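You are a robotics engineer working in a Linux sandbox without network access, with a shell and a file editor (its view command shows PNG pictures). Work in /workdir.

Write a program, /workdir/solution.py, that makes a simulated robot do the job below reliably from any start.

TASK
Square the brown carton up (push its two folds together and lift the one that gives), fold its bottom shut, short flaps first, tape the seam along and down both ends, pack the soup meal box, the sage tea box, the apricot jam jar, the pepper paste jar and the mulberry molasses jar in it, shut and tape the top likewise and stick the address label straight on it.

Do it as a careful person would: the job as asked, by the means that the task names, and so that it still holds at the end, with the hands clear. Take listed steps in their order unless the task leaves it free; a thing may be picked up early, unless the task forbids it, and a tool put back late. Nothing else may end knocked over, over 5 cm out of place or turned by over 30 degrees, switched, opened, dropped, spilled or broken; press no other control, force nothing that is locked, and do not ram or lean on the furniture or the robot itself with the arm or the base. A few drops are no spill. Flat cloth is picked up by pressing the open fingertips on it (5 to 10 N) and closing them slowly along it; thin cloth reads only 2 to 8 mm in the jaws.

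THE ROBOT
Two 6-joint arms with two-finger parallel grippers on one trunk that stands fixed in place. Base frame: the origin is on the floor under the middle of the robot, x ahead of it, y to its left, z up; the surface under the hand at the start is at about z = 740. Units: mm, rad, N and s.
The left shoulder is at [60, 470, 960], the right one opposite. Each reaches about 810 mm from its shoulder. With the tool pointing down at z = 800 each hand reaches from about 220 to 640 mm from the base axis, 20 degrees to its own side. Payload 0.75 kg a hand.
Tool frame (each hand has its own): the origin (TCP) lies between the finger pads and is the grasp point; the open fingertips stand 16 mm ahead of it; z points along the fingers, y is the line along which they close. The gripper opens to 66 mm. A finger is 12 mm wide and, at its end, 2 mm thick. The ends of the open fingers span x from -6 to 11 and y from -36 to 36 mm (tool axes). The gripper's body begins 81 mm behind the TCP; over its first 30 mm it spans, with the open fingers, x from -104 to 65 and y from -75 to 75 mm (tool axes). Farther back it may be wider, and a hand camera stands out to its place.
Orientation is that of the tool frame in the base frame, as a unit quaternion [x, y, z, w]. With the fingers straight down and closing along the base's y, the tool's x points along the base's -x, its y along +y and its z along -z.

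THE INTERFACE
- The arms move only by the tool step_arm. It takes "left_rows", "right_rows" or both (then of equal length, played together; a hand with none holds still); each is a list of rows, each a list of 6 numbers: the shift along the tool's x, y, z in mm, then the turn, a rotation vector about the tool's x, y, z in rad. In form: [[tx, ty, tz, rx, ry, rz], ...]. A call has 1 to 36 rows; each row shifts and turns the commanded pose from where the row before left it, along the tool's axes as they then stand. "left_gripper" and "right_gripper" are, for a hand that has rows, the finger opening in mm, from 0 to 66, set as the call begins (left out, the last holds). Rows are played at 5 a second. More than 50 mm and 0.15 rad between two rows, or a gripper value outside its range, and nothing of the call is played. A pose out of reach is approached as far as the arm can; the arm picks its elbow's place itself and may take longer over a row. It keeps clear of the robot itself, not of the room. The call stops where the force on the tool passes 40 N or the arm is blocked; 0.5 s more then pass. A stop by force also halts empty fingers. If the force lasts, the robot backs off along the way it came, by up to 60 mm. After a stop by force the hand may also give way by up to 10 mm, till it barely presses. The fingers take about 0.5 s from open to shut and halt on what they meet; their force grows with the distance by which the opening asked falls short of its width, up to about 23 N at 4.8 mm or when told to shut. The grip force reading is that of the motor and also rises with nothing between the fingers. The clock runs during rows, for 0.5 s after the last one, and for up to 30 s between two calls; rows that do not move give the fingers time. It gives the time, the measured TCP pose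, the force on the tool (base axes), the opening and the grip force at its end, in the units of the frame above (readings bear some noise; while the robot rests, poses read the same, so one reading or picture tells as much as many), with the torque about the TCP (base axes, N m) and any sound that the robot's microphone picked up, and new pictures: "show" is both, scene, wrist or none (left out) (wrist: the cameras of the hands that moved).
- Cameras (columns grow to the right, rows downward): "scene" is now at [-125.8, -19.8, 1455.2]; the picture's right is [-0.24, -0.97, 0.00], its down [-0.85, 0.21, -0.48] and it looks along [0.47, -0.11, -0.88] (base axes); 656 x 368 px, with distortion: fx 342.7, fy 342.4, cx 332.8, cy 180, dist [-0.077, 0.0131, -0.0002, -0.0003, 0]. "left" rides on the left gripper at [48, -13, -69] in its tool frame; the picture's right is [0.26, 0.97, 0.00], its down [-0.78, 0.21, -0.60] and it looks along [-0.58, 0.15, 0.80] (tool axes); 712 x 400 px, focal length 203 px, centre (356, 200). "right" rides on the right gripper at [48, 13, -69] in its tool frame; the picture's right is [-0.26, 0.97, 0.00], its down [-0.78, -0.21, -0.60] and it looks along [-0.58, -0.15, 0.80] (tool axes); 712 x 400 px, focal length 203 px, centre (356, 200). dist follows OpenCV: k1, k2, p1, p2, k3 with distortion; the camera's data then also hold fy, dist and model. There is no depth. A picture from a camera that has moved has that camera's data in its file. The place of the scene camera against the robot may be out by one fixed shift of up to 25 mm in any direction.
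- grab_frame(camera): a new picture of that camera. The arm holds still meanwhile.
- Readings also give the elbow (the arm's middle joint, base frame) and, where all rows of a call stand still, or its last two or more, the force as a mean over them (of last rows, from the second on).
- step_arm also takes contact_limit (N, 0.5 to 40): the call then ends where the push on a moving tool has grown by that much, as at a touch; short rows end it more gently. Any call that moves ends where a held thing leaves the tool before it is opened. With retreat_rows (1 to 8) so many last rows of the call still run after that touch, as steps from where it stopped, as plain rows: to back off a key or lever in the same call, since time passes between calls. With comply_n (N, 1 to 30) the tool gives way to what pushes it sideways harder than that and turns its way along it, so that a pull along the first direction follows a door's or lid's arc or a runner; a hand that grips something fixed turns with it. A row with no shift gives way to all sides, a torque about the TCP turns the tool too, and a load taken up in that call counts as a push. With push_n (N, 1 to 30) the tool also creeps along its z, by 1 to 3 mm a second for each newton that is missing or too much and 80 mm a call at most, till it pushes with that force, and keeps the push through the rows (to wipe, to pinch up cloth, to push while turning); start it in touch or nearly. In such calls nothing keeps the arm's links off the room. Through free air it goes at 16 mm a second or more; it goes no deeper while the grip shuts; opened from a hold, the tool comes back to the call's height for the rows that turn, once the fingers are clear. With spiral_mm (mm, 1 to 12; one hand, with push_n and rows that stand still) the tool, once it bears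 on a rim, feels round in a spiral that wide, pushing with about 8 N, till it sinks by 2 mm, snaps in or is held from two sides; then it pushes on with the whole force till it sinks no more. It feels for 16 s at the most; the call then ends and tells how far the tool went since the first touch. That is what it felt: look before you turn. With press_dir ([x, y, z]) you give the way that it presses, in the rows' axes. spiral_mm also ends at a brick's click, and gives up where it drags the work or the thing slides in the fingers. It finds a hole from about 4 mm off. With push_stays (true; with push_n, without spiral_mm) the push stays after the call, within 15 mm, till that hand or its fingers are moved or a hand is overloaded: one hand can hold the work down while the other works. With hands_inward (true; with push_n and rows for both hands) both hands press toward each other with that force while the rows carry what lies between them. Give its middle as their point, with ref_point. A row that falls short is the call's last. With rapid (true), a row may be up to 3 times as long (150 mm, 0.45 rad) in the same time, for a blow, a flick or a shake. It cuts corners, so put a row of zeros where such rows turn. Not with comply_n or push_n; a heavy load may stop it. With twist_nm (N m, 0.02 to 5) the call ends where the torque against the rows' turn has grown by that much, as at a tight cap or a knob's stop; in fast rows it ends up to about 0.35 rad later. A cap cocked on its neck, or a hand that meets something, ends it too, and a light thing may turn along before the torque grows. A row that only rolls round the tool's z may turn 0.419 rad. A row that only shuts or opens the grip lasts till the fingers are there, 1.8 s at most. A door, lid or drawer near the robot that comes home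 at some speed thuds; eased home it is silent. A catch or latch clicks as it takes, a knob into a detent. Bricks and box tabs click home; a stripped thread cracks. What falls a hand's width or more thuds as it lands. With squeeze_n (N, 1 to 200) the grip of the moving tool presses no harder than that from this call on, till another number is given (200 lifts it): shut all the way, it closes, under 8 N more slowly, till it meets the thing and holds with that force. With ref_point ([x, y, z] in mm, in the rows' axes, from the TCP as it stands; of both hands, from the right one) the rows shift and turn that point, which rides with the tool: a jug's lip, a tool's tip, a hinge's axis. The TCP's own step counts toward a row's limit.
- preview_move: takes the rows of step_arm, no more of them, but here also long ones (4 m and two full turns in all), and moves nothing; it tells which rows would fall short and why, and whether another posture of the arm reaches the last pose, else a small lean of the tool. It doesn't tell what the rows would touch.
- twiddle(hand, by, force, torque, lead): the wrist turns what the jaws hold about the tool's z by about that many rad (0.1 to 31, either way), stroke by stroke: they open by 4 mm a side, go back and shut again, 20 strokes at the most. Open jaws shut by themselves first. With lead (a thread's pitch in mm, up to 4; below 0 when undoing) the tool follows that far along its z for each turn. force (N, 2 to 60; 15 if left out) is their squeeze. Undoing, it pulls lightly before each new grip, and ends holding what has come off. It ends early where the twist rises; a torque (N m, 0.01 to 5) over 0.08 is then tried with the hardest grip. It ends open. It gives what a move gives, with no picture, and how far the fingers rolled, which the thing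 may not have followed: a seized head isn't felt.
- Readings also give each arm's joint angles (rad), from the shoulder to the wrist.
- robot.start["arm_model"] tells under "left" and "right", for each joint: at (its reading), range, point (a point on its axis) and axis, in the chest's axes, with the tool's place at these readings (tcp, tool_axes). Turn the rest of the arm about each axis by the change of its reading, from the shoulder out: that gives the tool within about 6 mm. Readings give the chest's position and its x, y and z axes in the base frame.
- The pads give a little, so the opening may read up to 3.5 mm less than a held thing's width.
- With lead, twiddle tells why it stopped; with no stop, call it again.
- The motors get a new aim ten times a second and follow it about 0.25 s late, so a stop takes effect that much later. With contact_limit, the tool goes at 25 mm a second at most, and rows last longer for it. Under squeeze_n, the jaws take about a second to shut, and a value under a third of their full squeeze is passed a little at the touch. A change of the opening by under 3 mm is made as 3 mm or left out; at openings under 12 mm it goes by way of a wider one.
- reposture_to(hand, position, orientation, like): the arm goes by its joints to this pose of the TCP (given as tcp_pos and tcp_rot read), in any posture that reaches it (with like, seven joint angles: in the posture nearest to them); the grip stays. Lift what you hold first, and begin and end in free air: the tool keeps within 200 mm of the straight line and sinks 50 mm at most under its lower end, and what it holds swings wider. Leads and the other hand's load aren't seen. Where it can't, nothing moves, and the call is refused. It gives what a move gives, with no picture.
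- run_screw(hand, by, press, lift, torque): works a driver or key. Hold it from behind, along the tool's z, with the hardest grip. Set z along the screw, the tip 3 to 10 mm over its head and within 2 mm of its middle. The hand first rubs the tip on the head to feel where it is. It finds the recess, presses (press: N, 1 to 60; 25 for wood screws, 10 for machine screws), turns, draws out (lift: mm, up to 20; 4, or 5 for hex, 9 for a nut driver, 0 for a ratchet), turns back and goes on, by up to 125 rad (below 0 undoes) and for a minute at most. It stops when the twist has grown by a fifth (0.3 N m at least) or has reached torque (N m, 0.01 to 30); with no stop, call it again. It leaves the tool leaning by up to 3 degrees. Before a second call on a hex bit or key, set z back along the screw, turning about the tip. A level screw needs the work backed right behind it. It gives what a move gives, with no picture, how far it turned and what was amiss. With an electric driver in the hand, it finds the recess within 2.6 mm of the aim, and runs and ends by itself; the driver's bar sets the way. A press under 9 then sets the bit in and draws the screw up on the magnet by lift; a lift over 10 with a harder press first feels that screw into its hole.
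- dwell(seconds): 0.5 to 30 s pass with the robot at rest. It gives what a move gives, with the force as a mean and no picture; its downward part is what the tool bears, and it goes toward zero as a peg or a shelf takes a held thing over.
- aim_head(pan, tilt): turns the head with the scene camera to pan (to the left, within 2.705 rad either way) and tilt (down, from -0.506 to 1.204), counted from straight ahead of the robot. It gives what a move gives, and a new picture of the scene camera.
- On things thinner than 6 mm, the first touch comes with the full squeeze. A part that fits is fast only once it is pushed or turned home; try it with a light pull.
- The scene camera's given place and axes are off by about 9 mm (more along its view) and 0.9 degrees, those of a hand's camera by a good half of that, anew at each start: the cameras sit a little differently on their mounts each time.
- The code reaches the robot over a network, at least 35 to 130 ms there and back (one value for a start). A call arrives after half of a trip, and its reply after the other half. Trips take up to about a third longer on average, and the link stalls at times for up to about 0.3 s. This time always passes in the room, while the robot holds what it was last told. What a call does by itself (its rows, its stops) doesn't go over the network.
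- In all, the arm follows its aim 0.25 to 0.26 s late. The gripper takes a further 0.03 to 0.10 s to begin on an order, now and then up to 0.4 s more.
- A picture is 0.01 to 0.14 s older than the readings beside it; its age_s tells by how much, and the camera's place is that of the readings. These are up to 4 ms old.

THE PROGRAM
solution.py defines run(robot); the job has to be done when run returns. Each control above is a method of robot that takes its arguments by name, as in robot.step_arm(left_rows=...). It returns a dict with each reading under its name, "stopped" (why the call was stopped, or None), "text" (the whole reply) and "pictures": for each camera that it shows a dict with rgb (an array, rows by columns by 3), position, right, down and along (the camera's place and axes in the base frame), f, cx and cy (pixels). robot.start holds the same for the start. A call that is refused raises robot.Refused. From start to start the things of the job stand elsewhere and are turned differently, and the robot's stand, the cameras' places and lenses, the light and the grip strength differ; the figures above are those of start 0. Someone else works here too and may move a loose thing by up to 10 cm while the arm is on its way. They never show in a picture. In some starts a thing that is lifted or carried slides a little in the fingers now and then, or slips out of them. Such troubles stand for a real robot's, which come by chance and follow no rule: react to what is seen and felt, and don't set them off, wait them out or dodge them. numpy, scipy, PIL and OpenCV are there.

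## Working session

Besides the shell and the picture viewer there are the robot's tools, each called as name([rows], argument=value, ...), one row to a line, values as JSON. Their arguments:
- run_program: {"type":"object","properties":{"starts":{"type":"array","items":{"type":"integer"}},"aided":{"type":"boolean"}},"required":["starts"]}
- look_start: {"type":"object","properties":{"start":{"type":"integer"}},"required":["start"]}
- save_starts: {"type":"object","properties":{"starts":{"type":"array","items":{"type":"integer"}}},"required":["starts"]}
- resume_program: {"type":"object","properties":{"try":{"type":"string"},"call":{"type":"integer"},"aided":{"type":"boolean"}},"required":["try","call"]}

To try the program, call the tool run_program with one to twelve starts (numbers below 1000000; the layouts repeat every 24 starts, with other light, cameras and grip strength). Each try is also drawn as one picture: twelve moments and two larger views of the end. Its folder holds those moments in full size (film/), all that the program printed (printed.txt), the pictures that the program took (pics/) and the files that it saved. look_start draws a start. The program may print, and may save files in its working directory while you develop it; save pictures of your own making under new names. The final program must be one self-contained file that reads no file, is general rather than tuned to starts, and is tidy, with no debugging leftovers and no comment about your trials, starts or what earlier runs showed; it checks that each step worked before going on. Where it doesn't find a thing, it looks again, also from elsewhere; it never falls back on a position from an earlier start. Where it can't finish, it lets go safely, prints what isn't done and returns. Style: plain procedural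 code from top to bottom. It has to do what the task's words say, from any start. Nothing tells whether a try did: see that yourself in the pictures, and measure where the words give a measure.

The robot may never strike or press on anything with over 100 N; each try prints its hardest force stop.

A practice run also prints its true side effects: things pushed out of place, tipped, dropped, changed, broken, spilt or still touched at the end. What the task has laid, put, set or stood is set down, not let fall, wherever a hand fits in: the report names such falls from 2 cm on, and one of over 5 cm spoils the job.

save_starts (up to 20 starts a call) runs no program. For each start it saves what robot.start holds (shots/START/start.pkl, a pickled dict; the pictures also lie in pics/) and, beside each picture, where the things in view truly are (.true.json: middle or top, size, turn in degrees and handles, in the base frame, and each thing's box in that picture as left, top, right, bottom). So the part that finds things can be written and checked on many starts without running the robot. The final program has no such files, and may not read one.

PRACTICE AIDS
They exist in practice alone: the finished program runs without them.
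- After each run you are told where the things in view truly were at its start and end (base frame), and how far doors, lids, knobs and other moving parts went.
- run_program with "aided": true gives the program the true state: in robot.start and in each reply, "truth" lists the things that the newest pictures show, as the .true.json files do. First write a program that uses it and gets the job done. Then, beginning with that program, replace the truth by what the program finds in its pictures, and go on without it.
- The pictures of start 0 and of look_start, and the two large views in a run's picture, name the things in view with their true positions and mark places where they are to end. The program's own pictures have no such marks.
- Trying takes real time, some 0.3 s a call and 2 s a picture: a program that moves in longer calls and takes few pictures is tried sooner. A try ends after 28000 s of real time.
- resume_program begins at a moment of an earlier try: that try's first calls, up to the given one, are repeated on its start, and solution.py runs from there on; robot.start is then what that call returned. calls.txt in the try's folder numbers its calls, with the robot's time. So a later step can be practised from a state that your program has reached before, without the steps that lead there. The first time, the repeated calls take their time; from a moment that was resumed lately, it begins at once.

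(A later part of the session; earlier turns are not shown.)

run_program(starts=[84,85,86,87,88,89,90,91,92,93,94,95])

```text
start 84: the program ran to its end; ended at 1354 s after 628 calls; force stops 0; side effects: none; picture: runs/194_start84/film.png
truly, at the start (base frame, mm): brown carton middle [430.0, -223.0, 742.0], turned -91.0 degrees; soup meal box middle [451.0, -33.0, 754.0], turned 159.0 degrees; brown carton inside top [386.0, -222.0, 818.0], turned -91.0 degrees; sage tea box middle [456.0, 110.0, 753.0], turned 160.0 degrees; apricot jam jar middle [351.0, -38.0, 770.0], turned 0.0 degrees; pepper paste jar middle [353.0, 60.0, 770.0], turned -68.0 degrees; mulberry molasses jar middle [355.0, 193.0, 770.0], turned -38.0 degrees; address label middle [607.0, 32.0, 815.0], turned -100.0 degrees; brown carton left wall middle [431.0, -188.0, 748.0], turned to 2.0 degrees (shut 90.0, open 0.0); brown carton back wall middle [428.0, -373.0, 751.0], turned to 178.0 degrees (shut 90.0, open 0.0); brown carton front bottom flap middle [341.0, -222.0, 742.0], turned to 0.0 degrees (shut 90.0, open 0.0); brown carton left bottom flap middle [346.0, -186.0, 748.0], turned to 0.0 degrees (shut 90.0, open 0.0); brown carton front top flap middle [519.0, -224.0, 742.0], turned to 0.0 degrees (shut 90.0, open 0.0); brown carton left top flap middle [516.0, -189.0, 748.0], turned to 0.0 degrees (shut 90.0, open 0.0); brown carton back bottom flap middle [339.0, -371.0, 751.0], turned to 0.0 degrees (shut 90.0, open 0.0); brown carton back top flap middle [517.0, -374.0, 751.0], turned to 0.0 degrees (shut 90.0, open 0.0)
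truly, at the end (base frame, mm): brown carton middle [435.0, -172.0, 792.0], turned -89.0 degrees; address label middle [387.0, -173.0, 845.0], turned -179.0 degrees; brown carton right top flap middle [359.0, -248.0, 839.0], turned to 90.0 degrees (shut 90.0, open 0.0); brown carton right wall middle [360.0, -286.0, 792.0], turned to 89.8 degrees (shut 90.0, open 0.0); red tape gun middle [476.0, -604.0, 769.0], turned 10.0 degrees; brown carton back top flap middle [319.0, -175.0, 843.0], turned to 90.3 degrees (shut 90.0, open 0.0)
truly, parts that move: brown carton left wall turns from 90 (shut) to 0 (open) degrees: 2 at the start, 2 to 92.7 on the way, 89.8 at the end; brown carton back wall turns from 90 (shut) to 0 (open) degrees: 178 at the start, 45 to 178 on the way, 90.2 at the end; brown carton front bottom flap turns from 90 (shut) to 0 (open) degrees: 0 at the start, 0 to 90.3 on the way, 90 at the end; brown carton left bottom flap turns from 90 (shut) to 0 (open) degrees: 0 at the start, 0 to 109.3 on the way, 89.7 at the end; brown carton front top flap turns from 90 (shut) to 0 (open) degrees: 0 at the start, -101.9 to 90.3 on the way, 90.3 at the end; brown carton left top flap turns from 90 (shut) to 0 (open) degrees: 0 at the start, -104.3 to 108.6 on the way, 90 at the end; brown carton back bottom flap turns from 90 (shut) to 0 (open) degrees: 0 at the start, -16.2 to 90.3 on the way, 90 at the end; brown carton back top flap turns from 90 (shut) to 0 (open) degrees: 0 at the start, -96.1 to 90.3 on the way, 90.3 at the end
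The carton is taped at both ends, packed and labelled.

start 85: the program ran to its end; ended at 1464 s after 663 calls; force stops 0; side effects: none; picture: runs/194_start85/film.png
truly, at the start (base frame, mm): brown carton middle [381.0, -163.0, 742.0], turned -88.0 degrees; soup meal box middle [513.0, 206.0, 754.0], turned -94.0 degrees; brown carton inside top [336.0, -164.0, 818.0], turned -88.0 degrees; sage tea box middle [403.0, 199.0, 753.0], turned -73.0 degrees; apricot jam jar middle [299.0, 64.0, 770.0], turned 104.0 degrees; pepper paste jar middle [299.0, 212.0, 770.0], turned 31.0 degrees; mulberry molasses jar middle [366.0, 370.0, 770.0], turned -12.0 degrees; address label middle [522.0, 71.0, 815.0], turned -115.0 degrees; brown carton left bottom flap middle [295.0, -130.0, 748.0], turned to 0.0 degrees (shut 90.0, open 0.0); brown carton left wall middle [380.0, -127.0, 748.0], turned to 2.0 degrees (shut 90.0, open 0.0); brown carton front bottom flap middle [292.0, -166.0, 742.0], turned to 0.0 degrees (shut 90.0, open 0.0); brown carton left top flap middle [465.0, -124.0, 748.0], turned to 0.0 degrees (shut 90.0, open 0.0); brown carton front top flap middle [470.0, -159.0, 742.0], turned to 0.0 degrees (shut 90.0, open 0.0); label feeder middle [545.0, 60.0, 777.0], turned -115.0 degrees; brown carton back bottom flap middle [298.0, -316.0, 751.0], turned to 0.0 degrees (shut 90.0, open 0.0); brown carton back wall middle [386.0, -312.0, 751.0], turned to 178.0 degrees (shut 90.0, open 0.0)
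truly, at the end (base frame, mm): brown carton middle [426.0, -180.0, 792.0], turned -90.0 degrees; address label middle [382.0, -180.0, 845.0], turned -180.0 degrees; red tape gun middle [413.0, -508.0, 769.0], turned 10.0 degrees; brown carton right top flap middle [349.0, -254.0, 839.0], turned to 90.0 degrees (shut 90.0, open 0.0); brown carton right wall middle [349.0, -293.0, 792.0], turned to 89.7 degrees (shut 90.0, open 0.0); brown carton back top flap middle [310.0, -181.0, 843.0], turned to 90.3 degrees (shut 90.0, open 0.0)
truly, parts that move: brown carton left bottom flap turns from 90 (shut) to 0 (open) degrees: 0 at the start, 0 to 105.5 on the way, 89.7 at the end; brown carton left wall turns from 90 (shut) to 0 (open) degrees: 2 at the start, 2 to 135.1 on the way, 89.7 at the end; brown carton front bottom flap turns from 90 (shut) to 0 (open) degrees: 0 at the start, -0.2 to 90.3 on the way, 90 at the end; brown carton left top flap turns from 90 (shut) to 0 (open) degrees: 0 at the start, -104.6 to 109.1 on the way, 90 at the end; brown carton front top flap turns from 90 (shut) to 0 (open) degrees: 0 at the start, -103.1 to 90.3 on the way, 90.3 at the end; brown carton back bottom flap turns from 90 (shut) to 0 (open) degrees: 0 at the start, -17.3 to 90.3 on the way, 90 at the end; brown carton back wall turns from 90 (shut) to 0 (open) degrees: 178 at the start, 45 to 178 on the way, 90.3 at the end; brown carton back top flap turns from 90 (shut) to 0 (open) degrees: 0 at the start, -95.2 to 90.3 on the way, 90.3 at the end
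The carton is taped at both ends, packed and labelled.

start 86: the program ran to its end; ended at 1124 s after 614 calls; force stops 0; side effects: none; picture: runs/194_start86/film.png
truly, at the start (base frame, mm): brown carton middle [438.0, -266.0, 742.0], turned -70.0 degrees; soup meal box middle [443.0, -70.0, 754.0], turned -4.0 degrees; brown carton inside top [396.0, -281.0, 818.0], turned -70.0 degrees; sage tea box middle [420.0, 81.0, 753.0], turned 11.0 degrees; apricot jam jar middle [321.0, -96.0, 770.0], turned -81.0 degrees; pepper paste jar middle [320.0, 182.0, 770.0], turned 177.0 degrees; mulberry molasses jar middle [325.0, -11.0, 770.0], turned -1.0 degrees; address label middle [582.0, -34.0, 815.0], turned -75.0 degrees; brown carton left bottom flap middle [346.0, -261.0, 748.0], turned to 0.0 degrees (shut 90.0, open 0.0); brown carton front bottom flap middle [354.0, -296.0, 742.0], turned to 0.0 degrees (shut 90.0, open 0.0); brown carton left wall middle [426.0, -233.0, 748.0], turned to 2.0 degrees (shut 90.0, open 0.0); label feeder middle [607.0, -27.0, 777.0], turned -75.0 degrees; brown carton back bottom flap middle [405.0, -437.0, 751.0], turned to 0.0 degrees (shut 90.0, open 0.0); brown carton back wall middle [489.0, -406.0, 751.0], turned to 178.0 degrees (shut 90.0, open 0.0); brown carton left top flap middle [506.0, -204.0, 748.0], turned to 0.0 degrees (shut 90.0, open 0.0); brown carton front top flap middle [521.0, -235.0, 742.0], turned to 0.0 degrees (shut 90.0, open 0.0)
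truly, at the end (base frame, mm): brown carton middle [424.0, -28.0, 792.0], turned -89.0 degrees; soup meal box middle [349.0, -96.0, 761.0], turned -178.0 degrees; brown carton inside top [347.0, -30.0, 748.0], turned -89.0 degrees; sage tea box middle [346.0, -96.0, 788.0], turned 1.0 degrees; apricot jam jar middle [578.0, 201.0, 770.0], turned -96.0 degrees; pepper paste jar middle [576.0, 277.0, 770.0], turned 132.0 degrees; mulberry molasses jar middle [496.0, 280.0, 770.0], turned 75.0 degrees; address label middle [582.0, -34.0, 815.0], turned -75.0 degrees
truly, parts that move: brown carton left bottom flap turns from 90 (shut) to 0 (open) degrees: 0 at the start, 0 to 110 on the way, 89.8 at the end; brown carton front bottom flap turns from 90 (shut) to 0 (open) degrees: 0 at the start, 0 to 90.3 on the way, 90.1 at the end; brown carton left wall turns from 90 (shut) to 0 (open) degrees: 2 at the start, 2 to 135.1 on the way, 89.9 at the end; brown carton back bottom flap turns from 90 (shut) to 0 (open) degrees: 0 at the start, -16.8 to 90.3 on the way, 90 at the end; brown carton back wall turns from 90 (shut) to 0 (open) degrees: 178 at the start, 45 to 178 on the way, 90.1 at the end; brown carton left top flap turns from 90 (shut) to 0 (open) degrees: 0 at the start, -103.9 to 0 on the way, -52.2 at the end; brown carton front top flap turns from 90 (shut) to 0 (open) degrees: 0 at the start, -98.7 to 2.6 on the way, -49 at the end; brown carton back top flap turns from 90 (shut) to 0 (open) degrees: 0 at the start, -95.5 to 4.7 on the way, -47.3 at the end
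Stopped: the apricot jam jar cannot be packed. Not done: pack the apricot jam jar, pack the pepper paste jar, pack the mulberry molasses jar, shut the top, tape the top, stick the label on.

start 87: the program ran to its end; ended at 1388 s after 658 calls; force stops 0; side effects: none; picture: runs/194_start87/film.png
truly, at the start (base frame, mm): brown carton middle [420.0, -145.0, 742.0], turned -80.0 degrees; soup meal box middle [479.0, 44.0, 754.0], turned -67.0 degrees; brown carton inside top [376.0, -153.0, 818.0], turned -80.0 degrees; sage tea box middle [452.0, 201.0, 753.0], turned -68.0 degrees; apricot jam jar middle [327.0, 89.0, 770.0], turned 146.0 degrees; pepper paste jar middle [338.0, 180.0, 770.0], turned -163.0 degrees; mulberry molasses jar middle [319.0, 300.0, 770.0], turned 32.0 degrees; address label middle [611.0, 30.0, 815.0], turned -95.0 degrees; brown carton left bottom flap middle [330.0, -125.0, 748.0], turned to 0.0 degrees (shut 90.0, open 0.0); brown carton front bottom flap middle [332.0, -160.0, 742.0], turned to 0.0 degrees (shut 90.0, open 0.0); brown carton left wall middle [414.0, -110.0, 748.0], turned to 2.0 degrees (shut 90.0, open 0.0); brown carton back bottom flap middle [359.0, -308.0, 751.0], turned to 0.0 degrees (shut 90.0, open 0.0); brown carton left top flap middle [497.0, -95.0, 748.0], turned to 0.0 degrees (shut 90.0, open 0.0); brown carton front top flap middle [507.0, -129.0, 742.0], turned to 0.0 degrees (shut 90.0, open 0.0); brown carton back wall middle [446.0, -292.0, 751.0], turned to 178.0 degrees (shut 90.0, open 0.0); brown carton back top flap middle [533.0, -277.0, 751.0], turned to 0.0 degrees (shut 90.0, open 0.0)
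truly, at the end (base frame, mm): brown carton middle [430.0, -180.0, 792.0], turned -90.0 degrees; address label middle [384.0, -179.0, 845.0], turned -180.0 degrees; brown carton right top flap middle [353.0, -254.0, 839.0], turned to 90.0 degrees (shut 90.0, open 0.0); brown carton right wall middle [353.0, -293.0, 792.0], turned to 89.8 degrees (shut 90.0, open 0.0); red tape gun middle [475.0, -557.0, 769.0], turned 11.0 degrees; brown carton back top flap middle [314.0, -181.0, 843.0], turned to 90.3 degrees (shut 90.0, open 0.0)
truly, parts that move: brown carton left bottom flap turns from 90 (shut) to 0 (open) degrees: 0 at the start, 0 to 109.1 on the way, 89.7 at the end; brown carton front bottom flap turns from 90 (shut) to 0 (open) degrees: 0 at the start, 0 to 90.3 on the way, 90 at the end; brown carton left wall turns from 90 (shut) to 0 (open) degrees: 2 at the start, 2 to 135.1 on the way, 89.8 at the end; brown carton back bottom flap turns from 90 (shut) to 0 (open) degrees: 0 at the start, -15.9 to 90.3 on the way, 90 at the end; brown carton left top flap turns from 90 (shut) to 0 (open) degrees: 0 at the start, -104 to 109.8 on the way, 90 at the end; brown carton front top flap turns from 90 (shut) to 0 (open) degrees: 0 at the start, -100.1 to 90.3 on the way, 90.3 at the end; brown carton back wall turns from 90 (shut) to 0 (open) degrees: 178 at the start, 45 to 178 on the way, 90.2 at the end; brown carton back top flap turns from 90 (shut) to 0 (open) degrees: 0 at the start, -96.1 to 90.3 on the way, 90.3 at the end
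The carton is taped at both ends, packed and labelled.

start 88: the program ran to its end; ended at 1369 s after 659 calls; force stops 0; side effects: none; picture: runs/194_start88/film.png
truly, at the start (base frame, mm): brown carton middle [445.0, -275.0, 742.0], turned -90.0 degrees; soup meal box middle [455.0, -85.0, 754.0], turned -90.0 degrees; brown carton inside top [400.0, -275.0, 818.0], turned -90.0 degrees; sage tea box middle [452.0, 31.0, 753.0], turned 57.0 degrees; apricot jam jar middle [340.0, -100.0, 770.0], turned -90.0 degrees; pepper paste jar middle [334.0, 30.0, 770.0], turned -124.0 degrees; mulberry molasses jar middle [317.0, 144.0, 770.0], turned 124.0 degrees; address label middle [570.0, -65.0, 815.0], turned -90.0 degrees; brown carton left bottom flap middle [360.0, -240.0, 748.0], turned to 0.0 degrees (shut 90.0, open 0.0); brown carton front bottom flap middle [356.0, -275.0, 742.0], turned to 0.0 degrees (shut 90.0, open 0.0); brown carton left wall middle [445.0, -240.0, 748.0], turned to 2.0 degrees (shut 90.0, open 0.0); brown carton back bottom flap middle [356.0, -425.0, 751.0], turned to 0.0 degrees (shut 90.0, open 0.0); brown carton back wall middle [445.0, -425.0, 751.0], turned to 178.0 degrees (shut 90.0, open 0.0); brown carton left top flap middle [530.0, -240.0, 748.0], turned to 0.0 degrees (shut 90.0, open 0.0); brown carton front top flap middle [534.0, -275.0, 742.0], turned to 0.0 degrees (shut 90.0, open 0.0); brown carton back top flap middle [534.0, -425.0, 751.0], turned to 0.0 degrees (shut 90.0, open 0.0)
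truly, at the end (base frame, mm): brown carton middle [427.0, -198.0, 792.0], turned -91.0 degrees; address label middle [381.0, -193.0, 845.0], turned 178.0 degrees; brown carton right top flap middle [349.0, -271.0, 839.0], turned to 90.0 degrees (shut 90.0, open 0.0); brown carton right wall middle [348.0, -309.0, 792.0], turned to 89.4 degrees (shut 90.0, open 0.0); red tape gun middle [472.0, -654.0, 769.0], turned 11.0 degrees; brown carton back top flap middle [312.0, -197.0, 843.0], turned to 90.3 degrees (shut 90.0, open 0.0); brown carton front top flap middle [389.0, -197.0, 843.0], turned to 90.3 degrees (shut 90.0, open 0.0)
truly, parts that move: brown carton left bottom flap turns from 90 (shut) to 0 (open) degrees: 0 at the start, 0 to 105.5 on the way, 89.7 at the end; brown carton front bottom flap turns from 90 (shut) to 0 (open) degrees: 0 at the start, -1 to 90.3 on the way, 90 at the end; brown carton left wall turns from 90 (shut) to 0 (open) degrees: 2 at the start, 2 to 135.1 on the way, 89.4 at the end; brown carton back bottom flap turns from 90 (shut) to 0 (open) degrees: 0 at the start, -16.5 to 90.3 on the way, 90 at the end; brown carton back wall turns from 90 (shut) to 0 (open) degrees: 178 at the start, 45 to 178 on the way, 90.6 at the end; brown carton left top flap turns from 90 (shut) to 0 (open) degrees: 0 at the start, -103.6 to 107.4 on the way, 90 at the end; brown carton front top flap turns from 90 (shut) to 0 (open) degrees: 0 at the start, -97 to 90.3 on the way, 90.3 at the end; brown carton back top flap turns from 90 (shut) to 0 (open) degrees: 0 at the start, -94.9 to 90.3 on the way, 90.3 at the end
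The carton is taped at both ends, packed and labelled.

start 89: the program ran to its end; ended at 1232 s after 587 calls; force stops 0; side effects: none; picture: runs/194_start89/film.png
truly, at the start (base frame, mm): brown carton middle [396.0, -187.0, 742.0], turned -74.0 degrees; soup meal box middle [455.0, -17.0, 754.0], turned -94.0 degrees; brown carton inside top [354.0, -199.0, 818.0], turned -74.0 degrees; sage tea box middle [491.0, 217.0, 753.0], turned -124.0 degrees; apricot jam jar middle [416.0, 60.0, 770.0], turned -9.0 degrees; pepper paste jar middle [331.0, 73.0, 770.0], turned -13.0 degrees; mulberry molasses jar middle [314.0, 212.0, 770.0], turned -123.0 degrees; address label middle [584.0, 28.0, 815.0], turned -83.0 degrees; brown carton left bottom flap middle [305.0, -177.0, 748.0], turned to 0.0 degrees (shut 90.0, open 0.0); brown carton front bottom flap middle [311.0, -211.0, 742.0], turned to 0.0 degrees (shut 90.0, open 0.0); brown carton left wall middle [387.0, -153.0, 748.0], turned to 2.0 degrees (shut 90.0, open 0.0); brown carton left top flap middle [469.0, -130.0, 748.0], turned to 0.0 degrees (shut 90.0, open 0.0); brown carton front top flap middle [482.0, -163.0, 742.0], turned to 0.0 degrees (shut 90.0, open 0.0); brown carton back bottom flap middle [352.0, -356.0, 751.0], turned to 0.0 degrees (shut 90.0, open 0.0); label feeder middle [610.0, 31.0, 777.0], turned -83.0 degrees; brown carton back wall middle [437.0, -331.0, 751.0], turned to 178.0 degrees (shut 90.0, open 0.0)
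truly, at the end (base frame, mm): brown carton middle [428.0, -177.0, 792.0], turned -89.0 degrees; address label middle [381.0, -176.0, 845.0], turned -179.0 degrees; brown carton right top flap middle [353.0, -253.0, 839.0], turned to 90.0 degrees (shut 90.0, open 0.0); brown carton right wall middle [354.0, -291.0, 792.0], turned to 89.1 degrees (shut 90.0, open 0.0); red tape gun middle [472.0, -557.0, 769.0], turned 10.0 degrees; brown carton back top flap middle [313.0, -181.0, 843.0], turned to 90.3 degrees (shut 90.0, open 0.0)
truly, parts that move: brown carton left bottom flap turns from 90 (shut) to 0 (open) degrees: 0 at the start, 0 to 109.2 on the way, 89.7 at the end; brown carton front bottom flap turns from 90 (shut) to 0 (open) degrees: 0 at the start, 0 to 90.3 on the way, 90 at the end; brown carton left wall turns from 90 (shut) to 0 (open) degrees: 2 at the start, 2 to 135.1 on the way, 89.1 at the end; brown carton left top flap turns from 90 (shut) to 0 (open) degrees: 0 at the start, -106 to 109.6 on the way, 90 at the end; brown carton front top flap turns from 90 (shut) to 0 (open) degrees: 0 at the start, -101.8 to 90.3 on the way, 90.3 at the end; brown carton back bottom flap turns from 90 (shut) to 0 (open) degrees: 0 at the start, -16.5 to 90.3 on the way, 90 at the end; brown carton back wall turns from 90 (shut) to 0 (open) degrees: 178 at the start, 45 to 178 on the way, 90.9 at the end; brown carton back top flap turns from 90 (shut) to 0 (open) degrees: 0 at the start, -95.4 to 90.3 on the way, 90.3 at the end
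The carton is taped at both ends, packed and labelled.

start 90: the program ran to its end; ended at 1455 s after 708 calls; force stops 0; side effects: none; picture: runs/194_start90/film.png
truly, at the start (base frame, mm): brown carton middle [395.0, -182.0, 742.0], turned -78.0 degrees; soup meal box middle [349.0, 20.0, 754.0], turned -1.0 degrees; brown carton inside top [351.0, -191.0, 818.0], turned -78.0 degrees; sage tea box middle [445.0, 80.0, 753.0], turned -177.0 degrees; apricot jam jar middle [382.0, 211.0, 770.0], turned -7.0 degrees; pepper paste jar middle [322.0, 120.0, 770.0], turned 82.0 degrees; mulberry molasses jar middle [529.0, 247.0, 770.0], turned -139.0 degrees; address label middle [566.0, 114.0, 815.0], turned -96.0 degrees; brown carton left bottom flap middle [305.0, -165.0, 748.0], turned to 0.0 degrees (shut 90.0, open 0.0); brown carton left wall middle [388.0, -147.0, 748.0], turned to 2.0 degrees (shut 90.0, open 0.0); brown carton front bottom flap middle [308.0, -200.0, 742.0], turned to 0.0 degrees (shut 90.0, open 0.0); brown carton left top flap middle [471.0, -130.0, 748.0], turned to 0.0 degrees (shut 90.0, open 0.0); brown carton front top flap middle [482.0, -163.0, 742.0], turned to 0.0 degrees (shut 90.0, open 0.0); brown carton back bottom flap middle [338.0, -346.0, 751.0], turned to 0.0 degrees (shut 90.0, open 0.0); brown carton back wall middle [425.0, -328.0, 751.0], turned to 178.0 degrees (shut 90.0, open 0.0); brown carton back top flap middle [512.0, -310.0, 751.0], turned to 0.0 degrees (shut 90.0, open 0.0)
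truly, at the end (base frame, mm): brown carton middle [433.0, -184.0, 792.0], turned -89.0 degrees; address label middle [388.0, -181.0, 845.0], turned -179.0 degrees; brown carton right top flap middle [357.0, -258.0, 839.0], turned to 90.0 degrees (shut 90.0, open 0.0); brown carton right wall middle [357.0, -297.0, 792.0], turned to 89.7 degrees (shut 90.0, open 0.0); red tape gun middle [473.0, -555.0, 769.0], turned 9.0 degrees; brown carton back top flap middle [318.0, -185.0, 843.0], turned to 90.3 degrees (shut 90.0, open 0.0)
truly, parts that move: brown carton left bottom flap turns from 90 (shut) to 0 (open) degrees: 0 at the start, 0 to 103.8 on the way, 89.7 at the end; brown carton left wall turns from 90 (shut) to 0 (open) degrees: 2 at the start, 2 to 135.1 on the way, 89.7 at the end; brown carton front bottom flap turns from 90 (shut) to 0 (open) degrees: 0 at the start, -0.3 to 90.3 on the way, 90 at the end; brown carton left top flap turns from 90 (shut) to 0 (open) degrees: 0 at the start, -104 to 108.5 on the way, 90 at the end; brown carton front top flap turns from 90 (shut) to 0 (open) degrees: 0 at the start, -100 to 90.3 on the way, 90.3 at the end; brown carton back bottom flap turns from 90 (shut) to 0 (open) degrees: 0 at the start, -16.3 to 90.3 on the way, 90 at the end; brown carton back wall turns from 90 (shut) to 0 (open) degrees: 178 at the start, 45 to 178 on the way, 90.3 at the end; brown carton back top flap turns from 90 (shut) to 0 (open) degrees: 0 at the start, -96.9 to 90.4 on the way, 90.3 at the end
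The carton is taped at both ends, packed and labelled.

start 91: the program ran to its end; ended at 1249 s after 574 calls; force stops 0; side effects: none; picture: runs/194_start91/film.png
truly, at the start (base frame, mm): soup meal box middle [505.0, 65.0, 754.0], turned -90.0 degrees; brown carton inside top [450.0, -125.0, 818.0], turned -90.0 degrees; sage tea box middle [505.0, 160.0, 753.0], turned -90.0 degrees; apricot jam jar middle [485.0, 268.0, 770.0], turned -165.0 degrees; pepper paste jar middle [391.0, 302.0, 770.0], turned 99.0 degrees; mulberry molasses jar middle [393.0, 145.0, 770.0], turned 110.0 degrees; address label middle [620.0, 85.0, 815.0], turned -90.0 degrees; brown carton left bottom flap middle [410.0, -90.0, 748.0], turned to 0.0 degrees (shut 90.0, open 0.0); brown carton front bottom flap middle [406.0, -125.0, 742.0], turned to 0.0 degrees (shut 90.0, open 0.0); brown carton back bottom flap middle [406.0, -275.0, 751.0], turned to 0.0 degrees (shut 90.0, open 0.0); brown carton left wall middle [495.0, -90.0, 748.0], turned to 2.0 degrees (shut 90.0, open 0.0); brown carton back wall middle [495.0, -275.0, 751.0], turned to 178.0 degrees (shut 90.0, open 0.0); brown carton left top flap middle [580.0, -90.0, 748.0], turned to 0.0 degrees (shut 90.0, open 0.0); brown carton front top flap middle [584.0, -125.0, 742.0], turned to 0.0 degrees (shut 90.0, open 0.0); label feeder middle [646.0, 85.0, 777.0], turned -90.0 degrees; brown carton back top flap middle [584.0, -275.0, 751.0], turned to 0.0 degrees (shut 90.0, open 0.0)
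truly, at the end (base frame, mm): brown carton middle [448.0, -182.0, 792.0], turned -91.0 degrees; address label middle [402.0, -181.0, 845.0], turned 179.0 degrees; brown carton right top flap middle [369.0, -255.0, 839.0], turned to 90.0 degrees (shut 90.0, open 0.0); brown carton right wall middle [368.0, -293.0, 792.0], turned to 89.4 degrees (shut 90.0, open 0.0); brown carton back top flap middle [332.0, -181.0, 843.0], turned to 90.3 degrees (shut 90.0, open 0.0)
truly, parts that move: brown carton left bottom flap turns from 90 (shut) to 0 (open) degrees: 0 at the start, 0 to 104.3 on the way, 89.7 at the end; brown carton front bottom flap turns from 90 (shut) to 0 (open) degrees: 0 at the start, 0 to 90.3 on the way, 90.1 at the end; brown carton back bottom flap turns from 90 (shut) to 0 (open) degrees: 0 at the start, -16.2 to 90.3 on the way, 90.1 at the end; brown carton left wall turns from 90 (shut) to 0 (open) degrees: 2 at the start, 2 to 135 on the way, 89.4 at the end; brown carton back wall turns from 90 (shut) to 0 (open) degrees: 178 at the start, 45 to 178 on the way, 90.6 at the end; brown carton left top flap turns from 90 (shut) to 0 (open) degrees: 0 at the start, -103.8 to 108.3 on the way, 90 at the end; brown carton front top flap turns from 90 (shut) to 0 (open) degrees: 0 at the start, -95 to 90.3 on the way, 90.3 at the end; brown carton back top flap turns from 90 (shut) to 0 (open) degrees: 0 at the start, -95.2 to 90.3 on the way, 90.3 at the end
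The carton is taped at both ends, packed and labelled.

start 92: the program ran to its end; ended at 1387 s after 641 calls; force stops 0; side effects: none; picture: runs/194_start92/film.png
truly, at the start (base frame, mm): brown carton middle [386.0, -220.0, 742.0], turned -91.0 degrees; soup meal box middle [338.0, 251.0, 754.0], turned -36.0 degrees; brown carton inside top [341.0, -218.0, 818.0], turned -91.0 degrees; sage tea box middle [463.0, 78.0, 753.0], turned -18.0 degrees; apricot jam jar middle [356.0, 90.0, 770.0], turned 138.0 degrees; pepper paste jar middle [448.0, 243.0, 770.0], turned 30.0 degrees; mulberry molasses jar middle [441.0, -17.0, 770.0], turned -18.0 degrees; address label middle [594.0, 52.0, 815.0], turned -79.0 degrees; brown carton left bottom flap middle [302.0, -182.0, 748.0], turned to 0.0 degrees (shut 90.0, open 0.0); brown carton front bottom flap middle [297.0, -217.0, 742.0], turned to 0.0 degrees (shut 90.0, open 0.0); brown carton left wall middle [387.0, -184.0, 748.0], turned to 2.0 degrees (shut 90.0, open 0.0); label feeder middle [619.0, 57.0, 777.0], turned -79.0 degrees; brown carton left top flap middle [471.0, -187.0, 748.0], turned to 0.0 degrees (shut 90.0, open 0.0); brown carton front top flap middle [475.0, -222.0, 742.0], turned to 0.0 degrees (shut 90.0, open 0.0); brown carton back bottom flap middle [293.0, -367.0, 751.0], turned to 0.0 degrees (shut 90.0, open 0.0); brown carton back wall middle [382.0, -369.0, 751.0], turned to 178.0 degrees (shut 90.0, open 0.0)
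truly, at the end (base frame, mm): brown carton middle [427.0, -173.0, 792.0], turned -89.0 degrees; address label middle [383.0, -172.0, 845.0], turned -178.0 degrees; brown carton right top flap middle [352.0, -249.0, 839.0], turned to 90.0 degrees (shut 90.0, open 0.0); brown carton right wall middle [353.0, -287.0, 792.0], turned to 89.8 degrees (shut 90.0, open 0.0); red tape gun middle [465.0, -559.0, 769.0], turned 9.0 degrees; brown carton back top flap middle [312.0, -176.0, 843.0], turned to 90.3 degrees (shut 90.0, open 0.0)
truly, parts that move: brown carton left bottom flap turns from 90 (shut) to 0 (open) degrees: 0 at the start, 0 to 108.6 on the way, 89.7 at the end; brown carton front bottom flap turns from 90 (shut) to 0 (open) degrees: 0 at the start, -1.5 to 90.3 on the way, 90 at the end; brown carton left wall turns from 90 (shut) to 0 (open) degrees: 2 at the start, 2 to 135.1 on the way, 89.8 at the end; brown carton left top flap turns from 90 (shut) to 0 (open) degrees: 0 at the start, -103.5 to 110.1 on the way, 90 at the end; brown carton front top flap turns from 90 (shut) to 0 (open) degrees: 0 at the start, -97.7 to 90.3 on the way, 90.3 at the end; brown carton back bottom flap turns from 90 (shut) to 0 (open) degrees: 0 at the start, -16.1 to 90.3 on the way, 90 at the end; brown carton back wall turns from 90 (shut) to 0 (open) degrees: 178 at the start, 45 to 178 on the way, 90.2 at the end; brown carton back top flap turns from 90 (shut) to 0 (open) degrees: 0 at the start, -95.6 to 90.3 on the way, 90.3 at the end
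The carton is taped at both ends, packed and labelled.

start 93: the program ran to its end; ended at 1372 s after 661 calls; force stops 0; side effects: none; picture: runs/194_start93/film.png
truly, at the start (base frame, mm): brown carton middle [395.0, -225.0, 742.0], turned -90.0 degrees; soup meal box middle [373.0, -59.0, 754.0], turned 178.0 degrees; brown carton inside top [350.0, -225.0, 818.0], turned -90.0 degrees; sage tea box middle [429.0, 146.0, 753.0], turned -164.0 degrees; apricot jam jar middle [270.0, -71.0, 770.0], turned 64.0 degrees; pepper paste jar middle [282.0, 28.0, 770.0], turned 77.0 degrees; mulberry molasses jar middle [312.0, 205.0, 770.0], turned -59.0 degrees; address label middle [520.0, -15.0, 815.0], turned -90.0 degrees; brown carton left bottom flap middle [310.0, -190.0, 748.0], turned to 0.0 degrees (shut 90.0, open 0.0); brown carton left wall middle [395.0, -190.0, 748.0], turned to 2.0 degrees (shut 90.0, open 0.0); brown carton front bottom flap middle [306.0, -225.0, 742.0], turned to 0.0 degrees (shut 90.0, open 0.0); brown carton left top flap middle [480.0, -190.0, 748.0], turned to 0.0 degrees (shut 90.0, open 0.0); brown carton front top flap middle [484.0, -225.0, 742.0], turned to 0.0 degrees (shut 90.0, open 0.0); brown carton back bottom flap middle [306.0, -375.0, 751.0], turned to 0.0 degrees (shut 90.0, open 0.0); brown carton back wall middle [395.0, -375.0, 751.0], turned to 178.0 degrees (shut 90.0, open 0.0); label feeder middle [546.0, -15.0, 777.0], turned -90.0 degrees
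truly, at the end (base frame, mm): brown carton middle [423.0, -182.0, 792.0], turned -90.0 degrees; address label middle [375.0, -177.0, 845.0], turned 180.0 degrees; red tape gun middle [422.0, -604.0, 769.0], turned 11.0 degrees; brown carton right top flap middle [346.0, -255.0, 839.0], turned to 90.0 degrees (shut 90.0, open 0.0); brown carton right wall middle [346.0, -293.0, 792.0], turned to 89.9 degrees (shut 90.0, open 0.0); brown carton back top flap middle [307.0, -181.0, 843.0], turned to 90.3 degrees (shut 90.0, open 0.0)
truly, parts that move: brown carton left bottom flap turns from 90 (shut) to 0 (open) degrees: 0 at the start, 0 to 106.7 on the way, 89.7 at the end; brown carton left wall turns from 90 (shut) to 0 (open) degrees: 2 at the start, 2 to 135.1 on the way, 89.9 at the end; brown carton front bottom flap turns from 90 (shut) to 0 (open) degrees: 0 at the start, 0 to 90.3 on the way, 90 at the end; brown carton left top flap turns from 90 (shut) to 0 (open) degrees: 0 at the start, -105.1 to 109.1 on the way, 90 at the end; brown carton front top flap turns from 90 (shut) to 0 (open) degrees: 0 at the start, -97.4 to 90.3 on the way, 90.3 at the end; brown carton back bottom flap turns from 90 (shut) to 0 (open) degrees: 0 at the start, -15.9 to 90.3 on the way, 90 at the end; brown carton back wall turns from 90 (shut) to 0 (open) degrees: 178 at the start, 45 to 178 on the way, 90.1 at the end; brown carton back top flap turns from 90 (shut) to 0 (open) degrees: 0 at the start, -96.1 to 90.3 on the way, 90.3 at the end
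The carton is taped at both ends, packed and labelled.

start 94: the program ran to its end; ended at 359 s after 187 calls; force stops 0; side effects: pc carton right bottom is still touched; picture: runs/194_start94/film.png
truly, at the start (base frame, mm): brown carton middle [405.0, -170.0, 742.0], turned -88.0 degrees; soup meal box middle [458.0, 21.0, 754.0], turned -102.0 degrees; brown carton inside top [361.0, -172.0, 818.0], turned -88.0 degrees; sage tea box middle [413.0, 133.0, 753.0], turned -87.0 degrees; apricot jam jar middle [359.0, 46.0, 770.0], turned 60.0 degrees; pepper paste jar middle [481.0, 221.0, 770.0], turned -142.0 degrees; mulberry molasses jar middle [320.0, 155.0, 770.0], turned 24.0 degrees; address label middle [581.0, 79.0, 815.0], turned -82.0 degrees; brown carton left bottom flap middle [319.0, -138.0, 748.0], turned to 0.0 degrees (shut 90.0, open 0.0); brown carton left wall middle [404.0, -135.0, 748.0], turned to 2.0 degrees (shut 90.0, open 0.0); brown carton front bottom flap middle [317.0, -173.0, 742.0], turned to 0.0 degrees (shut 90.0, open 0.0); brown carton back wall middle [411.0, -320.0, 751.0], turned to 178.0 degrees (shut 90.0, open 0.0); brown carton back bottom flap middle [322.0, -323.0, 751.0], turned to 0.0 degrees (shut 90.0, open 0.0); brown carton left top flap middle [489.0, -132.0, 748.0], turned to 0.0 degrees (shut 90.0, open 0.0); brown carton front top flap middle [494.0, -167.0, 742.0], turned to 0.0 degrees (shut 90.0, open 0.0); brown carton back top flap middle [500.0, -316.0, 751.0], turned to 0.0 degrees (shut 90.0, open 0.0)
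truly, at the end (base frame, mm): brown carton middle [283.0, -410.0, 883.0], turned -94.0 degrees; soup meal box middle [303.0, 387.0, 754.0], turned 179.0 degrees; sage tea box middle [404.0, 356.0, 753.0], turned -31.0 degrees; apricot jam jar middle [583.0, 383.0, 770.0], turned 30.0 degrees; pepper paste jar middle [481.0, 221.0, 770.0], turned -142.0 degrees; mulberry molasses jar middle [504.0, 385.0, 770.0], turned 70.0 degrees; address label middle [581.0, 79.0, 815.0], turned -82.0 degrees; brown carton right bottom flap middle [358.0, -484.0, 946.0], turned to 80.1 degrees (shut 90.0, open 0.0); brown carton front bottom flap middle [304.0, -400.0, 966.0], turned to 29.3 degrees (shut 90.0, open 0.0); brown carton right wall middle [353.0, -529.0, 898.0], turned to 87.5 degrees (shut 90.0, open 0.0); brown carton back bottom flap middle [442.0, -414.0, 970.0], turned to -5.2 degrees (shut 90.0, open 0.0); brown carton left bottom flap middle [364.0, -338.0, 920.0], turned to 88.2 degrees (shut 90.0, open 0.0); brown carton back wall middle [436.0, -426.0, 882.0], turned to 92.5 degrees (shut 90.0, open 0.0); brown carton right top flap middle [351.0, -540.0, 814.0], turned to -0.0 degrees (shut 90.0, open 0.0); brown carton front top flap middle [281.0, -422.0, 795.0], turned to -0.8 degrees (shut 90.0, open 0.0); brown carton left wall middle [367.0, -307.0, 867.0], turned to 87.5 degrees (shut 90.0, open 0.0)
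truly, parts that move: brown carton left bottom flap turns from 90 (shut) to 0 (open) degrees: 0 at the start, 0 to 106.5 on the way, 88.2 at the end; brown carton left wall turns from 90 (shut) to 0 (open) degrees: 2 at the start, 2 to 135.1 on the way, 87.5 at the end; brown carton front bottom flap turns from 90 (shut) to 0 (open) degrees: 0 at the start, -0.4 to 64.3 on the way, 29.3 at the end; brown carton back wall turns from 90 (shut) to 0 (open) degrees: 178 at the start, 45 to 178 on the way, 92.5 at the end; brown carton back bottom flap turns from 90 (shut) to 0 (open) degrees: 0 at the start, -16.2 to 0 on the way, -5.2 at the end; brown carton left top flap turns from 90 (shut) to 0 (open) degrees: 0 at the start, 0 to 0 on the way, 0 at the end; brown carton front top flap turns from 90 (shut) to 0 (open) degrees: 0 at the start, -0.8 to 3.7 on the way, -0.8 at the end; brown carton back top flap turns from 90 (shut) to 0 (open) degrees: 0 at the start, 0 to 0 on the way, 0 at the end
Stopped: the carton clings to the fingers. Not done: fold the bottom shut, tape the bottom, turn the carton over, spread the top flaps, pack the soup meal box, pack the sage tea box, pack the apricot jam jar, pack the pepper paste jar, pack the mulberry molasses jar, shut the top, tape the top, stick the label on.

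start 95: the program ran to its end; ended at 1305 s after 609 calls; force stops 0; side effects: none; picture: runs/194_start95/film.png
truly, at the start (base frame, mm): brown carton middle [483.0, -194.0, 742.0], turned -96.0 degrees; soup meal box middle [422.0, -6.0, 754.0], turned 88.0 degrees; brown carton inside top [439.0, -189.0, 818.0], turned -96.0 degrees; sage tea box middle [459.0, 109.0, 753.0], turned 6.0 degrees; apricot jam jar middle [343.0, 150.0, 770.0], turned -119.0 degrees; pepper paste jar middle [313.0, 21.0, 770.0], turned -40.0 degrees; mulberry molasses jar middle [438.0, 252.0, 770.0], turned 179.0 degrees; address label middle [579.0, 24.0, 815.0], turned -69.0 degrees; brown carton left bottom flap middle [403.0, -150.0, 748.0], turned to 0.0 degrees (shut 90.0, open 0.0); brown carton front bottom flap middle [395.0, -184.0, 742.0], turned to 0.0 degrees (shut 90.0, open 0.0); brown carton back bottom flap middle [379.0, -333.0, 751.0], turned to 0.0 degrees (shut 90.0, open 0.0); brown carton left wall middle [487.0, -159.0, 748.0], turned to 2.0 degrees (shut 90.0, open 0.0); brown carton back wall middle [467.0, -343.0, 751.0], turned to 178.0 degrees (shut 90.0, open 0.0); brown carton left top flap middle [572.0, -168.0, 748.0], turned to 0.0 degrees (shut 90.0, open 0.0); brown carton front top flap middle [572.0, -203.0, 742.0], turned to 0.0 degrees (shut 90.0, open 0.0); brown carton back top flap middle [556.0, -352.0, 751.0], turned to 0.0 degrees (shut 90.0, open 0.0)
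truly, at the end (base frame, mm): address label middle [376.0, -74.0, 845.0], turned 177.0 degrees; red tape gun middle [471.0, -556.0, 769.0], turned 10.0 degrees
truly, parts that move: brown carton left bottom flap turns from 90 (shut) to 0 (open) degrees: 0 at the start, 0 to 102.7 on the way, 89.7 at the end; brown carton front bottom flap turns from 90 (shut) to 0 (open) degrees: 0 at the start, -0.5 to 90.3 on the way, 90 at the end; brown carton back bottom flap turns from 90 (shut) to 0 (open) degrees: 0 at the start, -15.6 to 90.3 on the way, 90 at the end; brown carton left wall turns from 90 (shut) to 0 (open) degrees: 2 at the start, 2 to 135.1 on the way, 89.4 at the end; brown carton back wall turns from 90 (shut) to 0 (open) degrees: 178 at the start, 45 to 178 on the way, 90.6 at the end; brown carton left top flap turns from 90 (shut) to 0 (open) degrees: 0 at the start, -103 to 106.3 on the way, 90 at the end; brown carton front top flap turns from 90 (shut) to 0 (open) degrees: 0 at the start, -100.5 to 90.3 on the way, 90.3 at the end; brown carton back top flap turns from 90 (shut) to 0 (open) degrees: 0 at the start, -94.5 to 90.3 on the way, 90.3 at the end
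The carton is taped at both ends, packed and labelled.
```

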